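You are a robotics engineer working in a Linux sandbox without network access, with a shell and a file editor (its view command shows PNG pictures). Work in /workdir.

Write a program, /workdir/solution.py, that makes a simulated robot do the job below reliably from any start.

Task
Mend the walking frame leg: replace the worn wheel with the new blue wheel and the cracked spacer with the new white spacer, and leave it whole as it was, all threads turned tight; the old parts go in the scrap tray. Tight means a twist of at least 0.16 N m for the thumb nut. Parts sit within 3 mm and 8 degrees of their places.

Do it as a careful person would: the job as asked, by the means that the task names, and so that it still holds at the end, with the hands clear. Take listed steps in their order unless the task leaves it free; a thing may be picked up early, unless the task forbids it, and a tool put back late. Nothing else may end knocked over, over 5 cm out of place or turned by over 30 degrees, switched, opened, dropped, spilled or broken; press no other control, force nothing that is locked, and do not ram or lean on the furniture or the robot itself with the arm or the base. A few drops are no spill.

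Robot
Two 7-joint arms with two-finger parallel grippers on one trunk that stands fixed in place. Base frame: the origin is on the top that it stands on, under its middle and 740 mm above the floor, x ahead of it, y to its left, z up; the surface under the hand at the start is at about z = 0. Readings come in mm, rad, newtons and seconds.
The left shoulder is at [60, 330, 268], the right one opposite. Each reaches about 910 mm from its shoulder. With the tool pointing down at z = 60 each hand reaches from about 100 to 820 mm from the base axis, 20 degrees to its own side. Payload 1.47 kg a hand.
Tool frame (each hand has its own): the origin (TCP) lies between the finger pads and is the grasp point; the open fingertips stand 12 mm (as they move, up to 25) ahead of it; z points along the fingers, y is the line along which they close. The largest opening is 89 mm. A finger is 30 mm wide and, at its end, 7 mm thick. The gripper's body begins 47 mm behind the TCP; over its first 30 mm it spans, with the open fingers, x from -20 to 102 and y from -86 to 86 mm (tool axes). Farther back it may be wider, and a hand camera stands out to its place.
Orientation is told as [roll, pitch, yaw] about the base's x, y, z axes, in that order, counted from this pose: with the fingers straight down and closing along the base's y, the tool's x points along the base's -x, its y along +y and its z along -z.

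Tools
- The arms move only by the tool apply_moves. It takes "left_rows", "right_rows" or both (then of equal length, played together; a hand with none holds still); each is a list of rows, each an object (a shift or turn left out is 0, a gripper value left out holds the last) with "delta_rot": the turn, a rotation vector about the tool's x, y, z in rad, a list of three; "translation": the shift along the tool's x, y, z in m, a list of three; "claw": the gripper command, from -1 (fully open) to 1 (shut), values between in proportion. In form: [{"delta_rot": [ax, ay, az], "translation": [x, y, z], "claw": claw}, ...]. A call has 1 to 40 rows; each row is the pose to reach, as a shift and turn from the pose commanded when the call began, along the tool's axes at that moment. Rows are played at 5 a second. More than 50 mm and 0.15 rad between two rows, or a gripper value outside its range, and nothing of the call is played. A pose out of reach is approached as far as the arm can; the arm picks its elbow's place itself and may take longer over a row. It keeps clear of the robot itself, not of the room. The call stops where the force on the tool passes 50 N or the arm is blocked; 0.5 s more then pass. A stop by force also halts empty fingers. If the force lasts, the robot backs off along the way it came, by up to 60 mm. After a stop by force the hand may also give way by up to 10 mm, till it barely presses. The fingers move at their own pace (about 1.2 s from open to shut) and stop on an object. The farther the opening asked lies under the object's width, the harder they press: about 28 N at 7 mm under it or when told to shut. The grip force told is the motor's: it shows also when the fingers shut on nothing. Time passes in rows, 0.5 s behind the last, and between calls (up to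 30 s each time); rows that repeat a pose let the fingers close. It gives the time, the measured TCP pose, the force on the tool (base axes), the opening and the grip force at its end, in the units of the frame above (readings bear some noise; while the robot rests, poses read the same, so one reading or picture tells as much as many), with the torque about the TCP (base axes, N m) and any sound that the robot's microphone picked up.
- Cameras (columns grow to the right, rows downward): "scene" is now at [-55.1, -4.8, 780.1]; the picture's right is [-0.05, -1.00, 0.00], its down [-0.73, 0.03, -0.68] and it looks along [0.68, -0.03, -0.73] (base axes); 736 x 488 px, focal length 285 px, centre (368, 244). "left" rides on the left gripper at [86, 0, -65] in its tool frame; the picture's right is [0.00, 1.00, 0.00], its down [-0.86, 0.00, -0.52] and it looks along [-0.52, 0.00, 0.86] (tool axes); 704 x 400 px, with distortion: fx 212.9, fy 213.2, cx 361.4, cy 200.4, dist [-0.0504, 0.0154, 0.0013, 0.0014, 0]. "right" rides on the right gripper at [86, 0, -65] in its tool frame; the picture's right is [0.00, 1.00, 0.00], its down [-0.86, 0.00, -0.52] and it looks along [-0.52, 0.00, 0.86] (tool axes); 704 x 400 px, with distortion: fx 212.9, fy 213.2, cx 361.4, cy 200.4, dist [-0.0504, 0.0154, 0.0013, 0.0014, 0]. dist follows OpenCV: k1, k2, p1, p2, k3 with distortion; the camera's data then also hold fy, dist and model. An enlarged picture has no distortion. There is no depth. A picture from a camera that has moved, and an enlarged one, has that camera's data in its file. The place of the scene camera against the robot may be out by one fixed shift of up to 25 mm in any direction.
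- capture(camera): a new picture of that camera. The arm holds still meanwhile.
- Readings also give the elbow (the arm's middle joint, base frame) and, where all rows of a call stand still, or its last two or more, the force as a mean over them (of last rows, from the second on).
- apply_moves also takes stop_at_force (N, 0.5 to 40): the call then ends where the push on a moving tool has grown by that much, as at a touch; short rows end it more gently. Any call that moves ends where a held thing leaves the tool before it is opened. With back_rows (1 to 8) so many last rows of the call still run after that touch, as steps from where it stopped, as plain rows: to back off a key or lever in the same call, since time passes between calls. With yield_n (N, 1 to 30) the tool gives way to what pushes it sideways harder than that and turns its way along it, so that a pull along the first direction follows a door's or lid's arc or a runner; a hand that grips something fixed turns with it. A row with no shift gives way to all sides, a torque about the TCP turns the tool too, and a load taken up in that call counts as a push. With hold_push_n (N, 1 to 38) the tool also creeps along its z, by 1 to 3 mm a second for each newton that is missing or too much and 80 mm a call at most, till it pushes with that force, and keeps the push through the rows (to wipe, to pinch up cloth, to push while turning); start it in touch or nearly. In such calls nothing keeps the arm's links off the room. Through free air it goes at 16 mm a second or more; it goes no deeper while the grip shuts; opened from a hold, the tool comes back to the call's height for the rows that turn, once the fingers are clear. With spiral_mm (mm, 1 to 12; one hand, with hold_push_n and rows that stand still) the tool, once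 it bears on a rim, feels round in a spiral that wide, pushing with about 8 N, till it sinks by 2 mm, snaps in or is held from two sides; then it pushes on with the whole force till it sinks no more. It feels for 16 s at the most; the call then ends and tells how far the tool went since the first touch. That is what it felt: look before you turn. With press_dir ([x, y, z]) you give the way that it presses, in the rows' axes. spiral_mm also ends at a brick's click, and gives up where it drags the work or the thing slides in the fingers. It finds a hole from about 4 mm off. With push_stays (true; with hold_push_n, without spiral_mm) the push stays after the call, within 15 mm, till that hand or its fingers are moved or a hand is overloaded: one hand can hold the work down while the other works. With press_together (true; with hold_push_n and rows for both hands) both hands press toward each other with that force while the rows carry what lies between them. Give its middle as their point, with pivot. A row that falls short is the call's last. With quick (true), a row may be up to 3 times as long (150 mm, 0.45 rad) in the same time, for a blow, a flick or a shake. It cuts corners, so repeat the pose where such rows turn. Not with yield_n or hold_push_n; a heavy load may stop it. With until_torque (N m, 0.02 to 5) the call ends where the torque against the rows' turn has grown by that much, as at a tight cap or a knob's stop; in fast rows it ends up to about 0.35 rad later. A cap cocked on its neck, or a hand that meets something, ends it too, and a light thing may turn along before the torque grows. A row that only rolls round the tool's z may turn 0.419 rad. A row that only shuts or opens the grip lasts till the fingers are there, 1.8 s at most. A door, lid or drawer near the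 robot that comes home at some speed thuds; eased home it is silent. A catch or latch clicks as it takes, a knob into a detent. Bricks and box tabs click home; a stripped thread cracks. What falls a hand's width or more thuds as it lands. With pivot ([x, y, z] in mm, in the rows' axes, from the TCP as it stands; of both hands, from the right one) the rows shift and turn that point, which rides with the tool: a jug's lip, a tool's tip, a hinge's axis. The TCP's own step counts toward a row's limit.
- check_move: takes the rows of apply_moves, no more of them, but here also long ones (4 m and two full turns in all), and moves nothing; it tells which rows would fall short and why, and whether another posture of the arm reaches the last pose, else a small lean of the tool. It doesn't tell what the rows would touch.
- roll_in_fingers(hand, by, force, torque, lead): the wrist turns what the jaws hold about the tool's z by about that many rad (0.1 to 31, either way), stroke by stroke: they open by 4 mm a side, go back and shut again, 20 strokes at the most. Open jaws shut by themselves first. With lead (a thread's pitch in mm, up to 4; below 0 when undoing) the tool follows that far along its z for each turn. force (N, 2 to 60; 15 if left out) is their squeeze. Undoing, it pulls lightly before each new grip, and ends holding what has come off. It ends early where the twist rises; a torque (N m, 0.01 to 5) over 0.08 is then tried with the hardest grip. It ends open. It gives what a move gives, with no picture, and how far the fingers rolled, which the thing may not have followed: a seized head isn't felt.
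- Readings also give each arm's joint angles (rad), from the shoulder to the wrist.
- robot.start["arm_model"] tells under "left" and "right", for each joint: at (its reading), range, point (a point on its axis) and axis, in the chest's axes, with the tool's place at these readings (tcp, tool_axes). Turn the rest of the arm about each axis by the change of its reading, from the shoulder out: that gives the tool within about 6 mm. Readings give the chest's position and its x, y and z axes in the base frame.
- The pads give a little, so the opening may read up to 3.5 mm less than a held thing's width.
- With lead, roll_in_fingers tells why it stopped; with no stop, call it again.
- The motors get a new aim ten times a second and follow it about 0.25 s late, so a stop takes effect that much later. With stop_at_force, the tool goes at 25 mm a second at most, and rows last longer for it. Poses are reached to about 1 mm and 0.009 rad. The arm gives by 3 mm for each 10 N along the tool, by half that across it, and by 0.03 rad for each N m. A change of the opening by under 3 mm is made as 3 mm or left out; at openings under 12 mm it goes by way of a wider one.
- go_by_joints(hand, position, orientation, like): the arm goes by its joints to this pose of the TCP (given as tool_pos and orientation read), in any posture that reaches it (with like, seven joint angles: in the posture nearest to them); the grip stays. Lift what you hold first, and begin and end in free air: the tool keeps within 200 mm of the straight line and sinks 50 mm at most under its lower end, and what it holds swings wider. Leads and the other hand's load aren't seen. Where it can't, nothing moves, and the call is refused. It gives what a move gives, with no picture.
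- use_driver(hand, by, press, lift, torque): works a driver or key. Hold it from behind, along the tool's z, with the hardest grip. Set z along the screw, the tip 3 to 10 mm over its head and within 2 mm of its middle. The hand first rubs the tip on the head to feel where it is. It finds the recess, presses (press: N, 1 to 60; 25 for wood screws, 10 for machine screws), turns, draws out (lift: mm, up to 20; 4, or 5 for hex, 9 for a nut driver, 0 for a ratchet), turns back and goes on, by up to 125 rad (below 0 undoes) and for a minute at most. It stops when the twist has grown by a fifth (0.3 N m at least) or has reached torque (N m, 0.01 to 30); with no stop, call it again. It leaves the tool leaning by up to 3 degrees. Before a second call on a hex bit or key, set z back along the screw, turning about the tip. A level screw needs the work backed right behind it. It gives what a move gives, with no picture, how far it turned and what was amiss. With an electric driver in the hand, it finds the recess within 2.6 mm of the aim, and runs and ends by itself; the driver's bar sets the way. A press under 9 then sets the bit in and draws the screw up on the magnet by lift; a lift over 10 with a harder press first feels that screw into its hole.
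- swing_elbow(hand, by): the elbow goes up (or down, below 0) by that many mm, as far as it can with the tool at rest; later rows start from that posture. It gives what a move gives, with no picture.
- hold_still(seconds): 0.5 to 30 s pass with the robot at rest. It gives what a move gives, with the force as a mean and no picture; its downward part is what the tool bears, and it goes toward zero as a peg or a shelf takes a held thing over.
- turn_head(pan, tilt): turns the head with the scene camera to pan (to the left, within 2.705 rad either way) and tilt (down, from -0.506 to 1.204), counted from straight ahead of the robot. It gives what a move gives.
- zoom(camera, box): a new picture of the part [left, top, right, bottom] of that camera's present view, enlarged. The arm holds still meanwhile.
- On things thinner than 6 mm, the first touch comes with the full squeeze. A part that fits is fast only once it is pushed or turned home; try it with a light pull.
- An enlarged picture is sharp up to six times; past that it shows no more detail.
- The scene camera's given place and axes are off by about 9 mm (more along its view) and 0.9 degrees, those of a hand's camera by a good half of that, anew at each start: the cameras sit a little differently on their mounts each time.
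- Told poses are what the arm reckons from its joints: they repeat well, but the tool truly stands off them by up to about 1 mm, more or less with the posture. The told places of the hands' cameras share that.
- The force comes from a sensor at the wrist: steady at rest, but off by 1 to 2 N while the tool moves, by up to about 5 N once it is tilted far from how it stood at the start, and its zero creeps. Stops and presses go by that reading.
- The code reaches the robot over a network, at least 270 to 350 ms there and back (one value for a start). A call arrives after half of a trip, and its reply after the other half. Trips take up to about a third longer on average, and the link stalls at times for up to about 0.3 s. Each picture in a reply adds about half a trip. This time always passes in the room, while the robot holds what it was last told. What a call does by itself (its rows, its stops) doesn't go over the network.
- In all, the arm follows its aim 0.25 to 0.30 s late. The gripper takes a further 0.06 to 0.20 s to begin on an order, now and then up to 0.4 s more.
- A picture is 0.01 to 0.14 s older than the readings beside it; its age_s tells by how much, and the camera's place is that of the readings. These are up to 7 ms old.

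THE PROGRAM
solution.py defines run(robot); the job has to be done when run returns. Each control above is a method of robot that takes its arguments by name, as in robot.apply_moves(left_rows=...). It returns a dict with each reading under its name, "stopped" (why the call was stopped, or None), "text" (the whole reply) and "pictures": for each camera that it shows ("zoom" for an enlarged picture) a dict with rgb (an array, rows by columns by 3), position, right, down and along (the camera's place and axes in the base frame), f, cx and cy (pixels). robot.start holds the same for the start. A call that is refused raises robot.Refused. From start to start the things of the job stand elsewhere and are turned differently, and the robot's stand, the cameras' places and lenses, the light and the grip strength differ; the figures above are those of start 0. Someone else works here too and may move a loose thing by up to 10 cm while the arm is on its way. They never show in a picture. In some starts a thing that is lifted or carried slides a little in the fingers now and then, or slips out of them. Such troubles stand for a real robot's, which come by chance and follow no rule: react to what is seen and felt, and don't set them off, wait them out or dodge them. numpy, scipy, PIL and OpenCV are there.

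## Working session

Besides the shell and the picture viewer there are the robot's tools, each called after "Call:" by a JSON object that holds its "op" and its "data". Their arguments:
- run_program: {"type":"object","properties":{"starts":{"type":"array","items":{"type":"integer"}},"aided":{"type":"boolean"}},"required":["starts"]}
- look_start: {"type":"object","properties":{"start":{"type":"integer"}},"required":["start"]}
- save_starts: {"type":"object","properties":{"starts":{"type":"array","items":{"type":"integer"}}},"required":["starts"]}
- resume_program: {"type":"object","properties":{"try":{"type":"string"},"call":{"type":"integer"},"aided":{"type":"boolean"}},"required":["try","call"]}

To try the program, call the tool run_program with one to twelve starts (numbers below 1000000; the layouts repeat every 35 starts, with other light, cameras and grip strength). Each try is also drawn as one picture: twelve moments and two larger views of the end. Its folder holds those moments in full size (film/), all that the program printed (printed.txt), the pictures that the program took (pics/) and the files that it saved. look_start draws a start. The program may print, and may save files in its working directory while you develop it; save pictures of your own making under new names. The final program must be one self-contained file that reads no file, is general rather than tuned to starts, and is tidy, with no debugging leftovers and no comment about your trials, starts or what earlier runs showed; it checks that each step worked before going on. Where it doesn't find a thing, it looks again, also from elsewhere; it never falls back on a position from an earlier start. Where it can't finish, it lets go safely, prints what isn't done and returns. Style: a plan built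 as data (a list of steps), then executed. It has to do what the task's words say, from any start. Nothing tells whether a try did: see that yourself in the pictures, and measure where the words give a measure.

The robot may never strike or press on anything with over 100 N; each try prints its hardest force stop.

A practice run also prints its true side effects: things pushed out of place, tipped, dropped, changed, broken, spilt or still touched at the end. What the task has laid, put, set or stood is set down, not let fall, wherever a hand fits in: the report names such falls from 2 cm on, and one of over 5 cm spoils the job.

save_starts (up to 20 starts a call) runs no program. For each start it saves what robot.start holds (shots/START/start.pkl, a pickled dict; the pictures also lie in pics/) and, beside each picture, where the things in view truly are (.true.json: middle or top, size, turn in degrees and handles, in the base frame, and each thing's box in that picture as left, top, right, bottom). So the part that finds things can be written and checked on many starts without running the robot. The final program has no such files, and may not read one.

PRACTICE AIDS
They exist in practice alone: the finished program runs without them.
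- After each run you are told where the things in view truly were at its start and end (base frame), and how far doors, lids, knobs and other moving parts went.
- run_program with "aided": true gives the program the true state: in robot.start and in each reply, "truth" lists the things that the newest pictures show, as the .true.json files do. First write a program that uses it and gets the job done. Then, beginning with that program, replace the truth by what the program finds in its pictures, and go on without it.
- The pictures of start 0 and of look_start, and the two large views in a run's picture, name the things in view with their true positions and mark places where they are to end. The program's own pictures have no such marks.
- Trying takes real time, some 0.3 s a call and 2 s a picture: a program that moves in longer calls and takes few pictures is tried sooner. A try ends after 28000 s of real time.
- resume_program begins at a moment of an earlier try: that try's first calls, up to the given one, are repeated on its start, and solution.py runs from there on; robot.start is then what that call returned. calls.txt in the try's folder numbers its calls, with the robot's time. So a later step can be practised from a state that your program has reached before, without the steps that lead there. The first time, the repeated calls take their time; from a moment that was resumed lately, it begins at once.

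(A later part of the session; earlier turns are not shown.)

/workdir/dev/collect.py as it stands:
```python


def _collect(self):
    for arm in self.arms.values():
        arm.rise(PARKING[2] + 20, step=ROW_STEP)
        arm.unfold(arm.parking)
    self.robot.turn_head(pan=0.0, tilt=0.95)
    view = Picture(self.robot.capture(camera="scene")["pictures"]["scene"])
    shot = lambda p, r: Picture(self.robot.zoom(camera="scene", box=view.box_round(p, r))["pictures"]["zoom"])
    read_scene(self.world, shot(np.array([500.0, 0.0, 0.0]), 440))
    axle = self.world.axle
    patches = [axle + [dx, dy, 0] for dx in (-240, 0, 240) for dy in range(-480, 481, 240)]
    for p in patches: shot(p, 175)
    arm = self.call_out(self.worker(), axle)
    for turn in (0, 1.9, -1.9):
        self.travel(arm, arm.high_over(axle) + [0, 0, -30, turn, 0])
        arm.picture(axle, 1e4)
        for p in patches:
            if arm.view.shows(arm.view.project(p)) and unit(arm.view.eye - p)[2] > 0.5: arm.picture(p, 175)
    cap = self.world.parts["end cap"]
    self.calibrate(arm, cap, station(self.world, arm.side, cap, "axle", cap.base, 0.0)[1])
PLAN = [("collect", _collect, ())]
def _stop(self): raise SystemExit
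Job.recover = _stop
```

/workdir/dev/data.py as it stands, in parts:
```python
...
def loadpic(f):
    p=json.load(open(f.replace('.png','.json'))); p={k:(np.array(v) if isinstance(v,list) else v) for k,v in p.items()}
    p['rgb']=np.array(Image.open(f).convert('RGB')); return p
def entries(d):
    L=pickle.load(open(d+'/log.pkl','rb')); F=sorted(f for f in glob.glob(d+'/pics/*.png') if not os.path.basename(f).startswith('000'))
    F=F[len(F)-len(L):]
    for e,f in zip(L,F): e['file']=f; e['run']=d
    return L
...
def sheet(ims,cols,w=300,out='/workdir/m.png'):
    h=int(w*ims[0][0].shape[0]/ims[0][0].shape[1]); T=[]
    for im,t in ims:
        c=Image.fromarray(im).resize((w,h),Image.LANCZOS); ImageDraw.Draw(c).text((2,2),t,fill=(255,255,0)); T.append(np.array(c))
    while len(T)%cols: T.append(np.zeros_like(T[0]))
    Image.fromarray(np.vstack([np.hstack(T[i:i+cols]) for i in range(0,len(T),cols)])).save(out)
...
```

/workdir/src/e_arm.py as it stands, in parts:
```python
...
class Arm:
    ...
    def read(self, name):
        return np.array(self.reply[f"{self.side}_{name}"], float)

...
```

Call:
{"op": "run_program", "data": {"starts": [12,13,14,16,17,18,19,20,21,22,23], "aided": true}}

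```text
start 12: the program ran to its end; ended at 76 s after 73 calls; force stops 0; side effects: none; picture: runs/023_start12/film.png
truly, at the start (base frame, mm): white spacer middle [741.0, 66.0, 8.0], turned 115.0 degrees; blue wheel middle [549.0, 238.0, 19.0], turned -132.0 degrees; steel collar middle [540.0, 90.0, 111.0], turned 90.0 degrees; thumb nut middle [540.0, 90.0, 124.0], turned 90.0 degrees; end cap middle [540.0, 90.0, 144.0], turned 90.0 degrees; worn wheel middle [540.0, 90.0, 87.0], turned 90.0 degrees; cracked spacer middle [540.0, 90.0, 60.0], turned 90.0 degrees; scrap tray top [676.0, -257.0, 4.0], turned 65.0 degrees; leaflet middle [294.0, 31.0, 133.0], turned 95.0 degrees
truly, at the end (base frame, mm): white spacer middle [741.0, 66.0, 8.0], turned 115.0 degrees; blue wheel middle [549.0, 238.0, 19.0], turned -132.0 degrees; steel collar middle [540.0, 90.0, 111.0], turned 90.0 degrees; thumb nut middle [540.0, 90.0, 124.0], turned 90.0 degrees; end cap middle [540.0, 90.0, 144.0], turned 90.0 degrees; worn wheel middle [540.0, 90.0, 87.0], turned 90.0 degrees; cracked spacer middle [540.0, 90.0, 60.0], turned 90.0 degrees; scrap tray top [676.0, -257.0, 4.0], turned 65.0 degrees; leaflet middle [294.0, 31.0, 133.0], turned 95.0 degrees; yarn peg middle [510.0, -660.0, 69.0], turned 90.0 degrees
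real s 133

start 13: the program ran to its end; ended at 74 s after 72 calls; force stops 0; side effects: none; picture: runs/023_start13/film.png
truly, at the start (base frame, mm): white spacer middle [665.0, 302.0, 8.0], turned -55.0 degrees; blue wheel middle [774.0, 304.0, 19.0], turned -99.0 degrees; steel collar middle [640.0, 190.0, 111.0], turned 90.0 degrees; thumb nut middle [640.0, 190.0, 124.0], turned 90.0 degrees; end cap middle [640.0, 190.0, 144.0], turned 90.0 degrees; worn wheel middle [640.0, 190.0, 87.0], turned 90.0 degrees; scrap tray top [765.0, -146.0, 4.0], turned 68.0 degrees; leaflet middle [412.0, 141.0, 133.0], turned 85.0 degrees
truly, at the end (base frame, mm): white spacer middle [665.0, 302.0, 8.0], turned -55.0 degrees; blue wheel middle [774.0, 304.0, 19.0], turned -99.0 degrees; steel collar middle [640.0, 190.0, 111.0], turned 90.0 degrees; thumb nut middle [640.0, 190.0, 124.0], turned 90.0 degrees; end cap middle [640.0, 190.0, 144.0], turned 90.0 degrees; worn wheel middle [640.0, 190.0, 87.0], turned 90.0 degrees; cracked spacer middle [640.0, 190.0, 60.0], turned 90.0 degrees; scrap tray top [765.0, -146.0, 4.0], turned 68.0 degrees; leaflet middle [412.0, 141.0, 133.0], turned 85.0 degrees
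real s 130

start 14: the program ran to its end; ended at 69 s after 73 calls; force stops 0; side effects: none; picture: runs/023_start14/film.png
truly, at the start (base frame, mm): white spacer middle [663.0, 110.0, 8.0], turned -111.0 degrees; blue wheel middle [531.0, 147.0, 19.0], turned -159.0 degrees; thumb nut middle [540.0, -60.0, 124.0], turned 90.0 degrees; end cap middle [540.0, -60.0, 144.0], turned 90.0 degrees; worn wheel middle [540.0, -60.0, 87.0], turned 90.0 degrees; cracked spacer middle [540.0, -60.0, 60.0], turned 90.0 degrees; scrap tray top [621.0, -413.0, 4.0], turned 76.0 degrees; leaflet middle [281.0, -139.0, 133.0], turned 90.0 degrees
truly, at the end (base frame, mm): white spacer middle [663.0, 110.0, 8.0], turned -111.0 degrees; blue wheel middle [531.0, 147.0, 19.0], turned -159.0 degrees; thumb nut middle [540.0, -60.0, 124.0], turned 90.0 degrees; end cap middle [540.0, -60.0, 144.0], turned 90.0 degrees; worn wheel middle [540.0, -60.0, 87.0], turned 90.0 degrees; cracked spacer middle [540.0, -60.0, 60.0], turned 90.0 degrees; scrap tray top [621.0, -413.0, 4.0], turned 76.0 degrees; leaflet middle [281.0, -139.0, 133.0], turned 90.0 degrees
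real s 127

start 16: the program ran to its end; ended at 74 s after 72 calls; force stops 0; side effects: none; picture: runs/023_start16/film.png
truly, at the start (base frame, mm): white spacer middle [687.0, 71.0, 8.0], turned 137.0 degrees; blue wheel middle [634.0, 217.0, 19.0], turned 146.0 degrees; steel collar middle [590.0, -60.0, 111.0], turned 90.0 degrees; thumb nut middle [590.0, -60.0, 124.0], turned 90.0 degrees; end cap middle [590.0, -60.0, 144.0], turned 90.0 degrees; worn wheel middle [590.0, -60.0, 87.0], turned 90.0 degrees; cracked spacer middle [590.0, -60.0, 60.0], turned 90.0 degrees; scrap tray top [690.0, -399.0, 4.0], turned 64.0 degrees; leaflet middle [381.0, -89.0, 133.0], turned 96.0 degrees; scrap tray middle [690.0, -399.0, 13.0], turned 64.0 degrees
truly, at the end (base frame, mm): white spacer middle [687.0, 71.0, 8.0], turned 137.0 degrees; blue wheel middle [634.0, 217.0, 19.0], turned 146.0 degrees; thumb nut middle [590.0, -60.0, 124.0], turned 90.0 degrees; end cap middle [590.0, -60.0, 144.0], turned 90.0 degrees; worn wheel middle [590.0, -60.0, 87.0], turned 90.0 degrees; cracked spacer middle [590.0, -60.0, 60.0], turned 90.0 degrees; scrap tray top [690.0, -399.0, 4.0], turned 64.0 degrees; leaflet middle [381.0, -89.0, 133.0], turned 96.0 degrees
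real s 133

start 17: the program ran to its end; ended at 73 s after 73 calls; force stops 0; side effects: none; picture: runs/023_start17/film.png
truly, at the start (base frame, mm): white spacer middle [631.0, -4.0, 8.0], turned -56.0 degrees; blue wheel middle [545.0, 146.0, 19.0], turned 42.0 degrees; steel collar middle [540.0, -60.0, 111.0], turned 90.0 degrees; thumb nut middle [540.0, -60.0, 124.0], turned 90.0 degrees; end cap middle [540.0, -60.0, 144.0], turned 90.0 degrees; worn wheel middle [540.0, -60.0, 87.0], turned 90.0 degrees; cracked spacer middle [540.0, -60.0, 60.0], turned 90.0 degrees; scrap tray top [657.0, -413.0, 4.0], turned 59.0 degrees; leaflet middle [316.0, -7.0, 133.0], turned 92.0 degrees
truly, at the end (base frame, mm): white spacer middle [631.0, -4.0, 8.0], turned -56.0 degrees; blue wheel middle [545.0, 146.0, 19.0], turned 42.0 degrees; thumb nut middle [540.0, -60.0, 124.0], turned 90.0 degrees; end cap middle [540.0, -60.0, 144.0], turned 90.0 degrees; worn wheel middle [540.0, -60.0, 87.0], turned 90.0 degrees; cracked spacer middle [540.0, -60.0, 60.0], turned 90.0 degrees; scrap tray top [657.0, -413.0, 4.0], turned 59.0 degrees; leaflet middle [316.0, -7.0, 133.0], turned 92.0 degrees
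real s 130

start 18: the program ran to its end; ended at 68 s after 73 calls; force stops 0; side effects: none; picture: runs/023_start18/film.png
truly, at the start (base frame, mm): white spacer middle [713.0, 85.0, 8.0], turned 82.0 degrees; blue wheel middle [597.0, 172.0, 19.0], turned 8.0 degrees; steel collar middle [540.0, -10.0, 111.0], turned 90.0 degrees; thumb nut middle [540.0, -10.0, 124.0], turned 90.0 degrees; end cap middle [540.0, -10.0, 144.0], turned 90.0 degrees; worn wheel middle [540.0, -10.0, 87.0], turned 90.0 degrees; cracked spacer middle [540.0, -10.0, 60.0], turned 90.0 degrees; scrap tray top [581.0, -397.0, 4.0], turned 104.0 degrees; leaflet middle [273.0, 14.0, 133.0], turned 90.0 degrees
truly, at the end (base frame, mm): white spacer middle [713.0, 85.0, 8.0], turned 82.0 degrees; blue wheel middle [597.0, 172.0, 19.0], turned 8.0 degrees; thumb nut middle [540.0, -10.0, 124.0], turned 90.0 degrees; end cap middle [540.0, -10.0, 144.0], turned 90.0 degrees; worn wheel middle [540.0, -10.0, 87.0], turned 90.0 degrees; cracked spacer middle [540.0, -10.0, 60.0], turned 90.0 degrees; scrap tray top [581.0, -397.0, 4.0], turned 104.0 degrees; leaflet middle [273.0, 14.0, 133.0], turned 90.0 degrees
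real s 123

start 19: the program ran to its end; ended at 67 s after 70 calls; force stops 0; side effects: none; picture: runs/023_start19/film.png
truly, at the start (base frame, mm): white spacer middle [497.0, -36.0, 8.0], turned -148.0 degrees; blue wheel middle [627.0, 142.0, 19.0], turned -90.0 degrees; steel collar middle [590.0, -10.0, 111.0], turned 90.0 degrees; thumb nut middle [590.0, -10.0, 124.0], turned 90.0 degrees; end cap middle [590.0, -10.0, 144.0], turned 90.0 degrees; worn wheel middle [590.0, -10.0, 87.0], turned 90.0 degrees; cracked spacer middle [590.0, -10.0, 60.0], turned 90.0 degrees; scrap tray top [693.0, -372.0, 4.0], turned 76.0 degrees; leaflet middle [326.0, 8.0, 133.0], turned 91.0 degrees
truly, at the end (base frame, mm): white spacer middle [497.0, -36.0, 8.0], turned -148.0 degrees; blue wheel middle [627.0, 142.0, 19.0], turned -90.0 degrees; thumb nut middle [590.0, -10.0, 124.0], turned 90.0 degrees; end cap middle [590.0, -10.0, 144.0], turned 90.0 degrees; worn wheel middle [590.0, -10.0, 87.0], turned 90.0 degrees; cracked spacer middle [590.0, -10.0, 60.0], turned 90.0 degrees; scrap tray top [693.0, -372.0, 4.0], turned 76.0 degrees; leaflet middle [326.0, 8.0, 133.0], turned 91.0 degrees
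real s 119

start 20: the program ran to its end; ended at 78 s after 70 calls; force stops 0; side effects: none; picture: runs/023_start20/film.png
truly, at the start (base frame, mm): white spacer middle [542.0, 208.0, 8.0], turned 33.0 degrees; blue wheel middle [506.0, 80.0, 19.0], turned -103.0 degrees; steel collar middle [590.0, -10.0, 111.0], turned 90.0 degrees; thumb nut middle [590.0, -10.0, 124.0], turned 90.0 degrees; end cap middle [590.0, -10.0, 144.0], turned 90.0 degrees; worn wheel middle [590.0, -10.0, 87.0], turned 90.0 degrees; cracked spacer middle [590.0, -10.0, 60.0], turned 90.0 degrees; scrap tray top [706.0, -340.0, 4.0], turned 73.0 degrees; leaflet middle [321.0, -10.0, 133.0], turned 90.0 degrees
truly, at the end (base frame, mm): white spacer middle [542.0, 208.0, 8.0], turned 33.0 degrees; blue wheel middle [506.0, 80.0, 19.0], turned -103.0 degrees; steel collar middle [590.0, -10.0, 111.0], turned 90.0 degrees; thumb nut middle [590.0, -10.0, 124.0], turned 90.0 degrees; end cap middle [590.0, -10.0, 144.0], turned 90.0 degrees; worn wheel middle [590.0, -10.0, 87.0], turned 90.0 degrees; cracked spacer middle [590.0, -10.0, 60.0], turned 90.0 degrees; scrap tray top [706.0, -340.0, 4.0], turned 73.0 degrees; leaflet middle [321.0, -10.0, 133.0], turned 90.0 degrees
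real s 132

start 21: the program ran to its end; ended at 75 s after 69 calls; force stops 0; side effects: none; picture: runs/023_start21/film.png
truly, at the start (base frame, mm): white spacer middle [615.0, -32.0, 8.0], turned 142.0 degrees; blue wheel middle [794.0, -15.0, 19.0], turned 57.0 degrees; steel collar middle [640.0, -110.0, 111.0], turned 90.0 degrees; thumb nut middle [640.0, -110.0, 124.0], turned 90.0 degrees; end cap middle [640.0, -110.0, 144.0], turned 90.0 degrees; worn wheel middle [640.0, -110.0, 87.0], turned 90.0 degrees; scrap tray top [741.0, -411.0, 4.0], turned 61.0 degrees; leaflet middle [402.0, -137.0, 133.0], turned 95.0 degrees
truly, at the end (base frame, mm): white spacer middle [615.0, -32.0, 8.0], turned 142.0 degrees; blue wheel middle [794.0, -15.0, 19.0], turned 57.0 degrees; thumb nut middle [640.0, -110.0, 124.0], turned 90.0 degrees; end cap middle [640.0, -110.0, 144.0], turned 90.0 degrees; worn wheel middle [640.0, -110.0, 87.0], turned 90.0 degrees; cracked spacer middle [640.0, -110.0, 60.0], turned 90.0 degrees; scrap tray top [741.0, -411.0, 4.0], turned 61.0 degrees; leaflet middle [402.0, -137.0, 133.0], turned 95.0 degrees; scrap tray middle [741.0, -411.0, 13.0], turned 61.0 degrees
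real s 127

start 22: the program ran to its end; ended at 72 s after 71 calls; force stops 0; side effects: none; picture: runs/023_start22/film.png
truly, at the start (base frame, mm): white spacer middle [558.0, 111.0, 8.0], turned -117.0 degrees; blue wheel middle [735.0, 136.0, 19.0], turned -4.0 degrees; thumb nut middle [590.0, 40.0, 124.0], turned 90.0 degrees; end cap middle [590.0, 40.0, 144.0], turned 90.0 degrees; worn wheel middle [590.0, 40.0, 87.0], turned 90.0 degrees; scrap tray top [689.0, -326.0, 4.0], turned 70.0 degrees; leaflet middle [384.0, -14.0, 133.0], turned 96.0 degrees
truly, at the end (base frame, mm): white spacer middle [558.0, 111.0, 8.0], turned -117.0 degrees; blue wheel middle [735.0, 136.0, 19.0], turned -4.0 degrees; steel collar middle [590.0, 40.0, 111.0], turned 90.0 degrees; thumb nut middle [590.0, 40.0, 124.0], turned 90.0 degrees; end cap middle [590.0, 40.0, 144.0], turned 90.0 degrees; worn wheel middle [590.0, 40.0, 87.0], turned 90.0 degrees; cracked spacer middle [590.0, 40.0, 60.0], turned 90.0 degrees; scrap tray top [689.0, -326.0, 4.0], turned 70.0 degrees; leaflet middle [384.0, -14.0, 133.0], turned 96.0 degrees
real s 126

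start 23: the program ran to its end; ended at 76 s after 73 calls; force stops 0; side effects: none; picture: runs/023_start23/film.png
truly, at the start (base frame, mm): white spacer middle [631.0, 425.0, 8.0], turned -55.0 degrees; blue wheel middle [493.0, 401.0, 19.0], turned 32.0 degrees; steel collar middle [540.0, 90.0, 111.0], turned 90.0 degrees; thumb nut middle [540.0, 90.0, 124.0], turned 90.0 degrees; end cap middle [540.0, 90.0, 144.0], turned 90.0 degrees; worn wheel middle [540.0, 90.0, 87.0], turned 90.0 degrees; scrap tray top [674.0, -257.0, 4.0], turned 112.0 degrees; leaflet middle [281.0, 0.0, 133.0], turned 91.0 degrees
truly, at the end (base frame, mm): white spacer middle [631.0, 425.0, 8.0], turned -55.0 degrees; blue wheel middle [493.0, 401.0, 19.0], turned 32.0 degrees; steel collar middle [540.0, 90.0, 111.0], turned 90.0 degrees; thumb nut middle [540.0, 90.0, 124.0], turned 90.0 degrees; end cap middle [540.0, 90.0, 144.0], turned 90.0 degrees; worn wheel middle [540.0, 90.0, 87.0], turned 90.0 degrees; cracked spacer middle [540.0, 90.0, 60.0], turned 90.0 degrees; scrap tray top [674.0, -257.0, 4.0], turned 112.0 degrees; leaflet middle [281.0, 0.0, 133.0], turned 91.0 degrees; yarn peg middle [510.0, -660.0, 69.0], turned 90.0 degrees
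real s 134
```

Call:
{"op": "run_program", "data": {"starts": [24,25,26,27,63,29,30,31,32,33,34], "aided": true}}

```text
start 24: the program ran to its end; ended at 74 s after 71 calls; force stops 0; side effects: none; picture: runs/024_start24/film.png
truly, at the start (base frame, mm): white spacer middle [701.0, -13.0, 8.0], turned 96.0 degrees; blue wheel middle [730.0, 252.0, 19.0], turned -69.0 degrees; thumb nut middle [590.0, 40.0, 124.0], turned 90.0 degrees; end cap middle [590.0, 40.0, 144.0], turned 90.0 degrees; worn wheel middle [590.0, 40.0, 87.0], turned 90.0 degrees; scrap tray top [712.0, -314.0, 4.0], turned 112.0 degrees; leaflet middle [377.0, 34.0, 133.0], turned 78.0 degrees
truly, at the end (base frame, mm): white spacer middle [701.0, -13.0, 8.0], turned 96.0 degrees; blue wheel middle [730.0, 252.0, 19.0], turned -69.0 degrees; steel collar middle [590.0, 40.0, 111.0], turned 90.0 degrees; thumb nut middle [590.0, 40.0, 124.0], turned 90.0 degrees; end cap middle [590.0, 40.0, 144.0], turned 90.0 degrees; worn wheel middle [590.0, 40.0, 87.0], turned 90.0 degrees; cracked spacer middle [590.0, 40.0, 60.0], turned 90.0 degrees; scrap tray top [712.0, -314.0, 4.0], turned 112.0 degrees; leaflet middle [377.0, 34.0, 133.0], turned 78.0 degrees
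real s 128

start 25: the program ran to its end; ended at 72 s after 71 calls; force stops 0; side effects: none; picture: runs/024_start25/film.png
truly, at the start (base frame, mm): white spacer middle [513.0, 360.0, 8.0], turned 121.0 degrees; blue wheel middle [570.0, 232.0, 19.0], turned 43.0 degrees; steel collar middle [590.0, 40.0, 111.0], turned 90.0 degrees; thumb nut middle [590.0, 40.0, 124.0], turned 90.0 degrees; end cap middle [590.0, 40.0, 144.0], turned 90.0 degrees; worn wheel middle [590.0, 40.0, 87.0], turned 90.0 degrees; scrap tray top [754.0, -285.0, 4.0], turned 92.0 degrees; leaflet middle [321.0, 40.0, 133.0], turned 90.0 degrees
truly, at the end (base frame, mm): white spacer middle [513.0, 360.0, 8.0], turned 121.0 degrees; blue wheel middle [570.0, 232.0, 19.0], turned 43.0 degrees; steel collar middle [590.0, 40.0, 111.0], turned 90.0 degrees; thumb nut middle [590.0, 40.0, 124.0], turned 90.0 degrees; end cap middle [590.0, 40.0, 144.0], turned 90.0 degrees; worn wheel middle [590.0, 40.0, 87.0], turned 90.0 degrees; cracked spacer middle [590.0, 40.0, 60.0], turned 90.0 degrees; scrap tray top [754.0, -285.0, 4.0], turned 92.0 degrees; leaflet middle [321.0, 40.0, 133.0], turned 90.0 degrees
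real s 121

start 26: the program ran to its end; ended at 78 s after 72 calls; force stops 0; side effects: none; picture: runs/024_start26/film.png
truly, at the start (base frame, mm): white spacer middle [468.0, 46.0, 8.0], turned -44.0 degrees; blue wheel middle [723.0, 196.0, 19.0], turned 83.0 degrees; thumb nut middle [590.0, -60.0, 124.0], turned 90.0 degrees; end cap middle [590.0, -60.0, 144.0], turned 90.0 degrees; worn wheel middle [590.0, -60.0, 87.0], turned 90.0 degrees; cracked spacer middle [590.0, -60.0, 60.0], turned 90.0 degrees; scrap tray top [718.0, -397.0, 4.0], turned 86.0 degrees; leaflet middle [329.0, -20.0, 133.0], turned 90.0 degrees
truly, at the end (base frame, mm): white spacer middle [468.0, 46.0, 8.0], turned -44.0 degrees; blue wheel middle [723.0, 196.0, 19.0], turned 83.0 degrees; thumb nut middle [590.0, -60.0, 124.0], turned 90.0 degrees; end cap middle [590.0, -60.0, 144.0], turned 90.0 degrees; worn wheel middle [590.0, -60.0, 87.0], turned 90.0 degrees; cracked spacer middle [590.0, -60.0, 60.0], turned 90.0 degrees; scrap tray top [718.0, -397.0, 4.0], turned 86.0 degrees; leaflet middle [329.0, -20.0, 133.0], turned 90.0 degrees
real s 130

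start 27: the program ran to its end; ended at 68 s after 72 calls; force stops 0; side effects: none; picture: runs/024_start27/film.png
truly, at the start (base frame, mm): white spacer middle [722.0, 67.0, 8.0], turned -17.0 degrees; blue wheel middle [420.0, 364.0, 19.0], turned 20.0 degrees; steel collar middle [590.0, 140.0, 111.0], turned 90.0 degrees; thumb nut middle [590.0, 140.0, 124.0], turned 90.0 degrees; end cap middle [590.0, 140.0, 144.0], turned 90.0 degrees; worn wheel middle [590.0, 140.0, 87.0], turned 90.0 degrees; cracked spacer middle [590.0, 140.0, 60.0], turned 90.0 degrees; scrap tray top [705.0, -219.0, 4.0], turned 121.0 degrees; leaflet middle [387.0, 32.0, 133.0], turned 86.0 degrees
truly, at the end (base frame, mm): white spacer middle [722.0, 67.0, 8.0], turned -17.0 degrees; blue wheel middle [420.0, 364.0, 19.0], turned 20.0 degrees; steel collar middle [590.0, 140.0, 111.0], turned 90.0 degrees; thumb nut middle [590.0, 140.0, 124.0], turned 90.0 degrees; end cap middle [590.0, 140.0, 144.0], turned 90.0 degrees; worn wheel middle [590.0, 140.0, 87.0], turned 90.0 degrees; cracked spacer middle [590.0, 140.0, 60.0], turned 90.0 degrees; scrap tray top [705.0, -219.0, 4.0], turned 121.0 degrees; leaflet middle [387.0, 32.0, 133.0], turned 86.0 degrees
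real s 120

start 63: the program ran to its end; ended at 73 s after 71 calls; force stops 0; side effects: none; picture: runs/024_start63/film.png
truly, at the start (base frame, mm): white spacer middle [809.0, -1.0, 8.0], turned -9.0 degrees; blue wheel middle [597.0, 137.0, 19.0], turned -107.0 degrees; thumb nut middle [590.0, -60.0, 124.0], turned 90.0 degrees; end cap middle [590.0, -60.0, 144.0], turned 90.0 degrees; worn wheel middle [590.0, -60.0, 87.0], turned 90.0 degrees; scrap tray top [735.0, -281.0, 4.0], turned 88.0 degrees; leaflet middle [365.0, -72.0, 133.0], turned 101.0 degrees
truly, at the end (base frame, mm): white spacer middle [809.0, -1.0, 8.0], turned -9.0 degrees; blue wheel middle [597.0, 137.0, 19.0], turned -107.0 degrees; thumb nut middle [590.0, -60.0, 124.0], turned 90.0 degrees; end cap middle [590.0, -60.0, 144.0], turned 90.0 degrees; worn wheel middle [590.0, -60.0, 87.0], turned 90.0 degrees; cracked spacer middle [590.0, -60.0, 60.0], turned 90.0 degrees; scrap tray top [735.0, -281.0, 4.0], turned 88.0 degrees; leaflet middle [365.0, -72.0, 133.0], turned 101.0 degrees; scrap tray middle [735.0, -281.0, 13.0], turned 88.0 degrees
real s 128

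start 29: the program ran to its end; ended at 67 s after 72 calls; force stops 0; side effects: none; picture: runs/024_start29/film.png
truly, at the start (base frame, mm): white spacer middle [676.0, 129.0, 8.0], turned -158.0 degrees; blue wheel middle [673.0, 272.0, 19.0], turned 135.0 degrees; thumb nut middle [540.0, 90.0, 124.0], turned 90.0 degrees; end cap middle [540.0, 90.0, 144.0], turned 90.0 degrees; worn wheel middle [540.0, 90.0, 87.0], turned 90.0 degrees; scrap tray top [695.0, -179.0, 4.0], turned 85.0 degrees; leaflet middle [358.0, 20.0, 133.0], turned 76.0 degrees
truly, at the end (base frame, mm): white spacer middle [676.0, 129.0, 8.0], turned -158.0 degrees; blue wheel middle [673.0, 272.0, 19.0], turned 135.0 degrees; steel collar middle [540.0, 90.0, 111.0], turned 90.0 degrees; thumb nut middle [540.0, 90.0, 124.0], turned 90.0 degrees; end cap middle [540.0, 90.0, 144.0], turned 90.0 degrees; worn wheel middle [540.0, 90.0, 87.0], turned 90.0 degrees; cracked spacer middle [540.0, 90.0, 60.0], turned 90.0 degrees; scrap tray top [695.0, -179.0, 4.0], turned 85.0 degrees; leaflet middle [358.0, 20.0, 133.0], turned 76.0 degrees; scrap tray middle [695.0, -179.0, 13.0], turned 85.0 degrees; yarn peg middle [510.0, -660.0, 69.0], turned 90.0 degrees
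real s 117

start 30: the program ran to its end; ended at 76 s after 73 calls; force stops 0; side effects: none; picture: runs/024_start30/film.png
truly, at the start (base frame, mm): blue wheel middle [658.0, 303.0, 19.0], turned -99.0 degrees; thumb nut middle [540.0, 90.0, 124.0], turned 90.0 degrees; end cap middle [540.0, 90.0, 144.0], turned 90.0 degrees; worn wheel middle [540.0, 90.0, 87.0], turned 90.0 degrees; cracked spacer middle [540.0, 90.0, 60.0], turned 90.0 degrees; scrap tray top [648.0, -267.0, 4.0], turned 111.0 degrees; leaflet middle [301.0, 1.0, 133.0], turned 94.0 degrees
truly, at the end (base frame, mm): white spacer middle [633.0, 83.0, 8.0], turned -47.0 degrees; blue wheel middle [658.0, 303.0, 19.0], turned -99.0 degrees; steel collar middle [540.0, 90.0, 111.0], turned 90.0 degrees; thumb nut middle [540.0, 90.0, 124.0], turned 90.0 degrees; end cap middle [540.0, 90.0, 144.0], turned 90.0 degrees; worn wheel middle [540.0, 90.0, 87.0], turned 90.0 degrees; cracked spacer middle [540.0, 90.0, 60.0], turned 90.0 degrees; scrap tray top [648.0, -267.0, 4.0], turned 111.0 degrees; leaflet middle [301.0, 1.0, 133.0], turned 94.0 degrees; yarn peg middle [510.0, -660.0, 69.0], turned 90.0 degrees
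real s 128

start 31: the program ran to its end; ended at 71 s after 73 calls; force stops 0; side effects: none; picture: runs/024_start31/film.png
truly, at the start (base frame, mm): white spacer middle [702.0, 41.0, 8.0], turned 28.0 degrees; blue wheel middle [561.0, 148.0, 19.0], turned -105.0 degrees; steel collar middle [540.0, -110.0, 111.0], turned 90.0 degrees; thumb nut middle [540.0, -110.0, 124.0], turned 90.0 degrees; end cap middle [540.0, -110.0, 144.0], turned 90.0 degrees; worn wheel middle [540.0, -110.0, 87.0], turned 90.0 degrees; cracked spacer middle [540.0, -110.0, 60.0], turned 90.0 degrees; scrap tray top [677.0, -324.0, 4.0], turned 73.0 degrees; leaflet middle [312.0, -17.0, 133.0], turned 88.0 degrees; scrap tray middle [677.0, -324.0, 13.0], turned 73.0 degrees
truly, at the end (base frame, mm): white spacer middle [702.0, 41.0, 8.0], turned 28.0 degrees; blue wheel middle [561.0, 148.0, 19.0], turned -105.0 degrees; steel collar middle [540.0, -110.0, 111.0], turned 90.0 degrees; thumb nut middle [540.0, -110.0, 124.0], turned 90.0 degrees; end cap middle [540.0, -110.0, 144.0], turned 90.0 degrees; worn wheel middle [540.0, -110.0, 87.0], turned 90.0 degrees; cracked spacer middle [540.0, -110.0, 60.0], turned 90.0 degrees; scrap tray top [677.0, -324.0, 4.0], turned 73.0 degrees; leaflet middle [312.0, -17.0, 133.0], turned 88.0 degrees; scrap tray middle [677.0, -324.0, 13.0], turned 73.0 degrees
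real s 129

start 32: the program ran to its end; ended at 73 s after 73 calls; force stops 0; side effects: none; picture: runs/024_start32/film.png
truly, at the start (base frame, mm): white spacer middle [586.0, 288.0, 8.0], turned -58.0 degrees; blue wheel middle [472.0, 333.0, 19.0], turned -177.0 degrees; steel collar middle [540.0, 40.0, 111.0], turned 90.0 degrees; thumb nut middle [540.0, 40.0, 124.0], turned 90.0 degrees; end cap middle [540.0, 40.0, 144.0], turned 90.0 degrees; worn wheel middle [540.0, 40.0, 87.0], turned 90.0 degrees; cracked spacer middle [540.0, 40.0, 60.0], turned 90.0 degrees; scrap tray top [657.0, -325.0, 4.0], turned 81.0 degrees; leaflet middle [325.0, -1.0, 133.0], turned 96.0 degrees
truly, at the end (base frame, mm): white spacer middle [586.0, 288.0, 8.0], turned -58.0 degrees; blue wheel middle [472.0, 333.0, 19.0], turned -177.0 degrees; steel collar middle [540.0, 40.0, 111.0], turned 90.0 degrees; thumb nut middle [540.0, 40.0, 124.0], turned 90.0 degrees; end cap middle [540.0, 40.0, 144.0], turned 90.0 degrees; worn wheel middle [540.0, 40.0, 87.0], turned 90.0 degrees; cracked spacer middle [540.0, 40.0, 60.0], turned 90.0 degrees; scrap tray top [657.0, -325.0, 4.0], turned 81.0 degrees; leaflet middle [325.0, -1.0, 133.0], turned 96.0 degrees; yarn peg middle [510.0, -710.0, 69.0], turned 90.0 degrees
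real s 126

start 33: the program ran to its end; ended at 73 s after 73 calls; force stops 0; side effects: none; picture: runs/024_start33/film.png
truly, at the start (base frame, mm): white spacer middle [665.0, -16.0, 8.0], turned 145.0 degrees; blue wheel middle [363.0, 245.0, 19.0], turned -80.0 degrees; steel collar middle [540.0, -60.0, 111.0], turned 90.0 degrees; thumb nut middle [540.0, -60.0, 124.0], turned 90.0 degrees; end cap middle [540.0, -60.0, 144.0], turned 90.0 degrees; worn wheel middle [540.0, -60.0, 87.0], turned 90.0 degrees; cracked spacer middle [540.0, -60.0, 60.0], turned 90.0 degrees; scrap tray top [621.0, -432.0, 4.0], turned 86.0 degrees; leaflet middle [288.0, -157.0, 133.0], turned 90.0 degrees
truly, at the end (base frame, mm): white spacer middle [665.0, -16.0, 8.0], turned 145.0 degrees; blue wheel middle [363.0, 245.0, 19.0], turned -80.0 degrees; thumb nut middle [540.0, -60.0, 124.0], turned 90.0 degrees; end cap middle [540.0, -60.0, 144.0], turned 90.0 degrees; worn wheel middle [540.0, -60.0, 87.0], turned 90.0 degrees; cracked spacer middle [540.0, -60.0, 60.0], turned 90.0 degrees; scrap tray top [621.0, -432.0, 4.0], turned 86.0 degrees; leaflet middle [288.0, -157.0, 133.0], turned 90.0 degrees
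real s 128

start 34: the program ran to its end; ended at 74 s after 70 calls; force stops 0; side effects: none; picture: runs/024_start34/film.png
truly, at the start (base frame, mm): white spacer middle [689.0, 247.0, 8.0], turned -138.0 degrees; blue wheel middle [564.0, 384.0, 19.0], turned -7.0 degrees; thumb nut middle [590.0, 90.0, 124.0], turned 90.0 degrees; end cap middle [590.0, 90.0, 144.0], turned 90.0 degrees; worn wheel middle [590.0, 90.0, 87.0], turned 90.0 degrees; cracked spacer middle [590.0, 90.0, 60.0], turned 90.0 degrees; scrap tray top [730.0, -249.0, 4.0], turned 93.0 degrees; leaflet middle [371.0, 35.0, 133.0], turned 80.0 degrees
truly, at the end (base frame, mm): white spacer middle [689.0, 247.0, 8.0], turned -138.0 degrees; blue wheel middle [564.0, 384.0, 19.0], turned -7.0 degrees; steel collar middle [590.0, 90.0, 111.0], turned 90.0 degrees; thumb nut middle [590.0, 90.0, 124.0], turned 90.0 degrees; end cap middle [590.0, 90.0, 144.0], turned 90.0 degrees; worn wheel middle [590.0, 90.0, 87.0], turned 90.0 degrees; cracked spacer middle [590.0, 90.0, 60.0], turned 90.0 degrees; scrap tray top [730.0, -249.0, 4.0], turned 93.0 degrees; leaflet middle [371.0, 35.0, 133.0], turned 80.0 degrees
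real s 127
```

```bash
cd /workdir
cat >> dev/data.py <<'E'
SURVEY=sorted((d for d in glob.glob('/workdir/runs/02[234]_start*') if not d.endswith('start6')),key=lambda d:int(d.split('start')[1]))
def alltruth(L):
    T={}
    for e in L: T.update(e['truth'])
    return T
E
cat > t.py <<'E'
exec(open('dev/data.py').read())
ims=[(loadpic(entries(d)[1]['file'])['rgb'],d[-7:]) for d in SURVEY]
ims.append((loadpic('runs/022_start6/pics/'+sorted(f for f in os.listdir('runs/022_start6/pics') if f.endswith('png'))[-1])['rgb'],'6'))
sheet(ims,6,330)
E
python3 t.py
```

```text
(no output)
```

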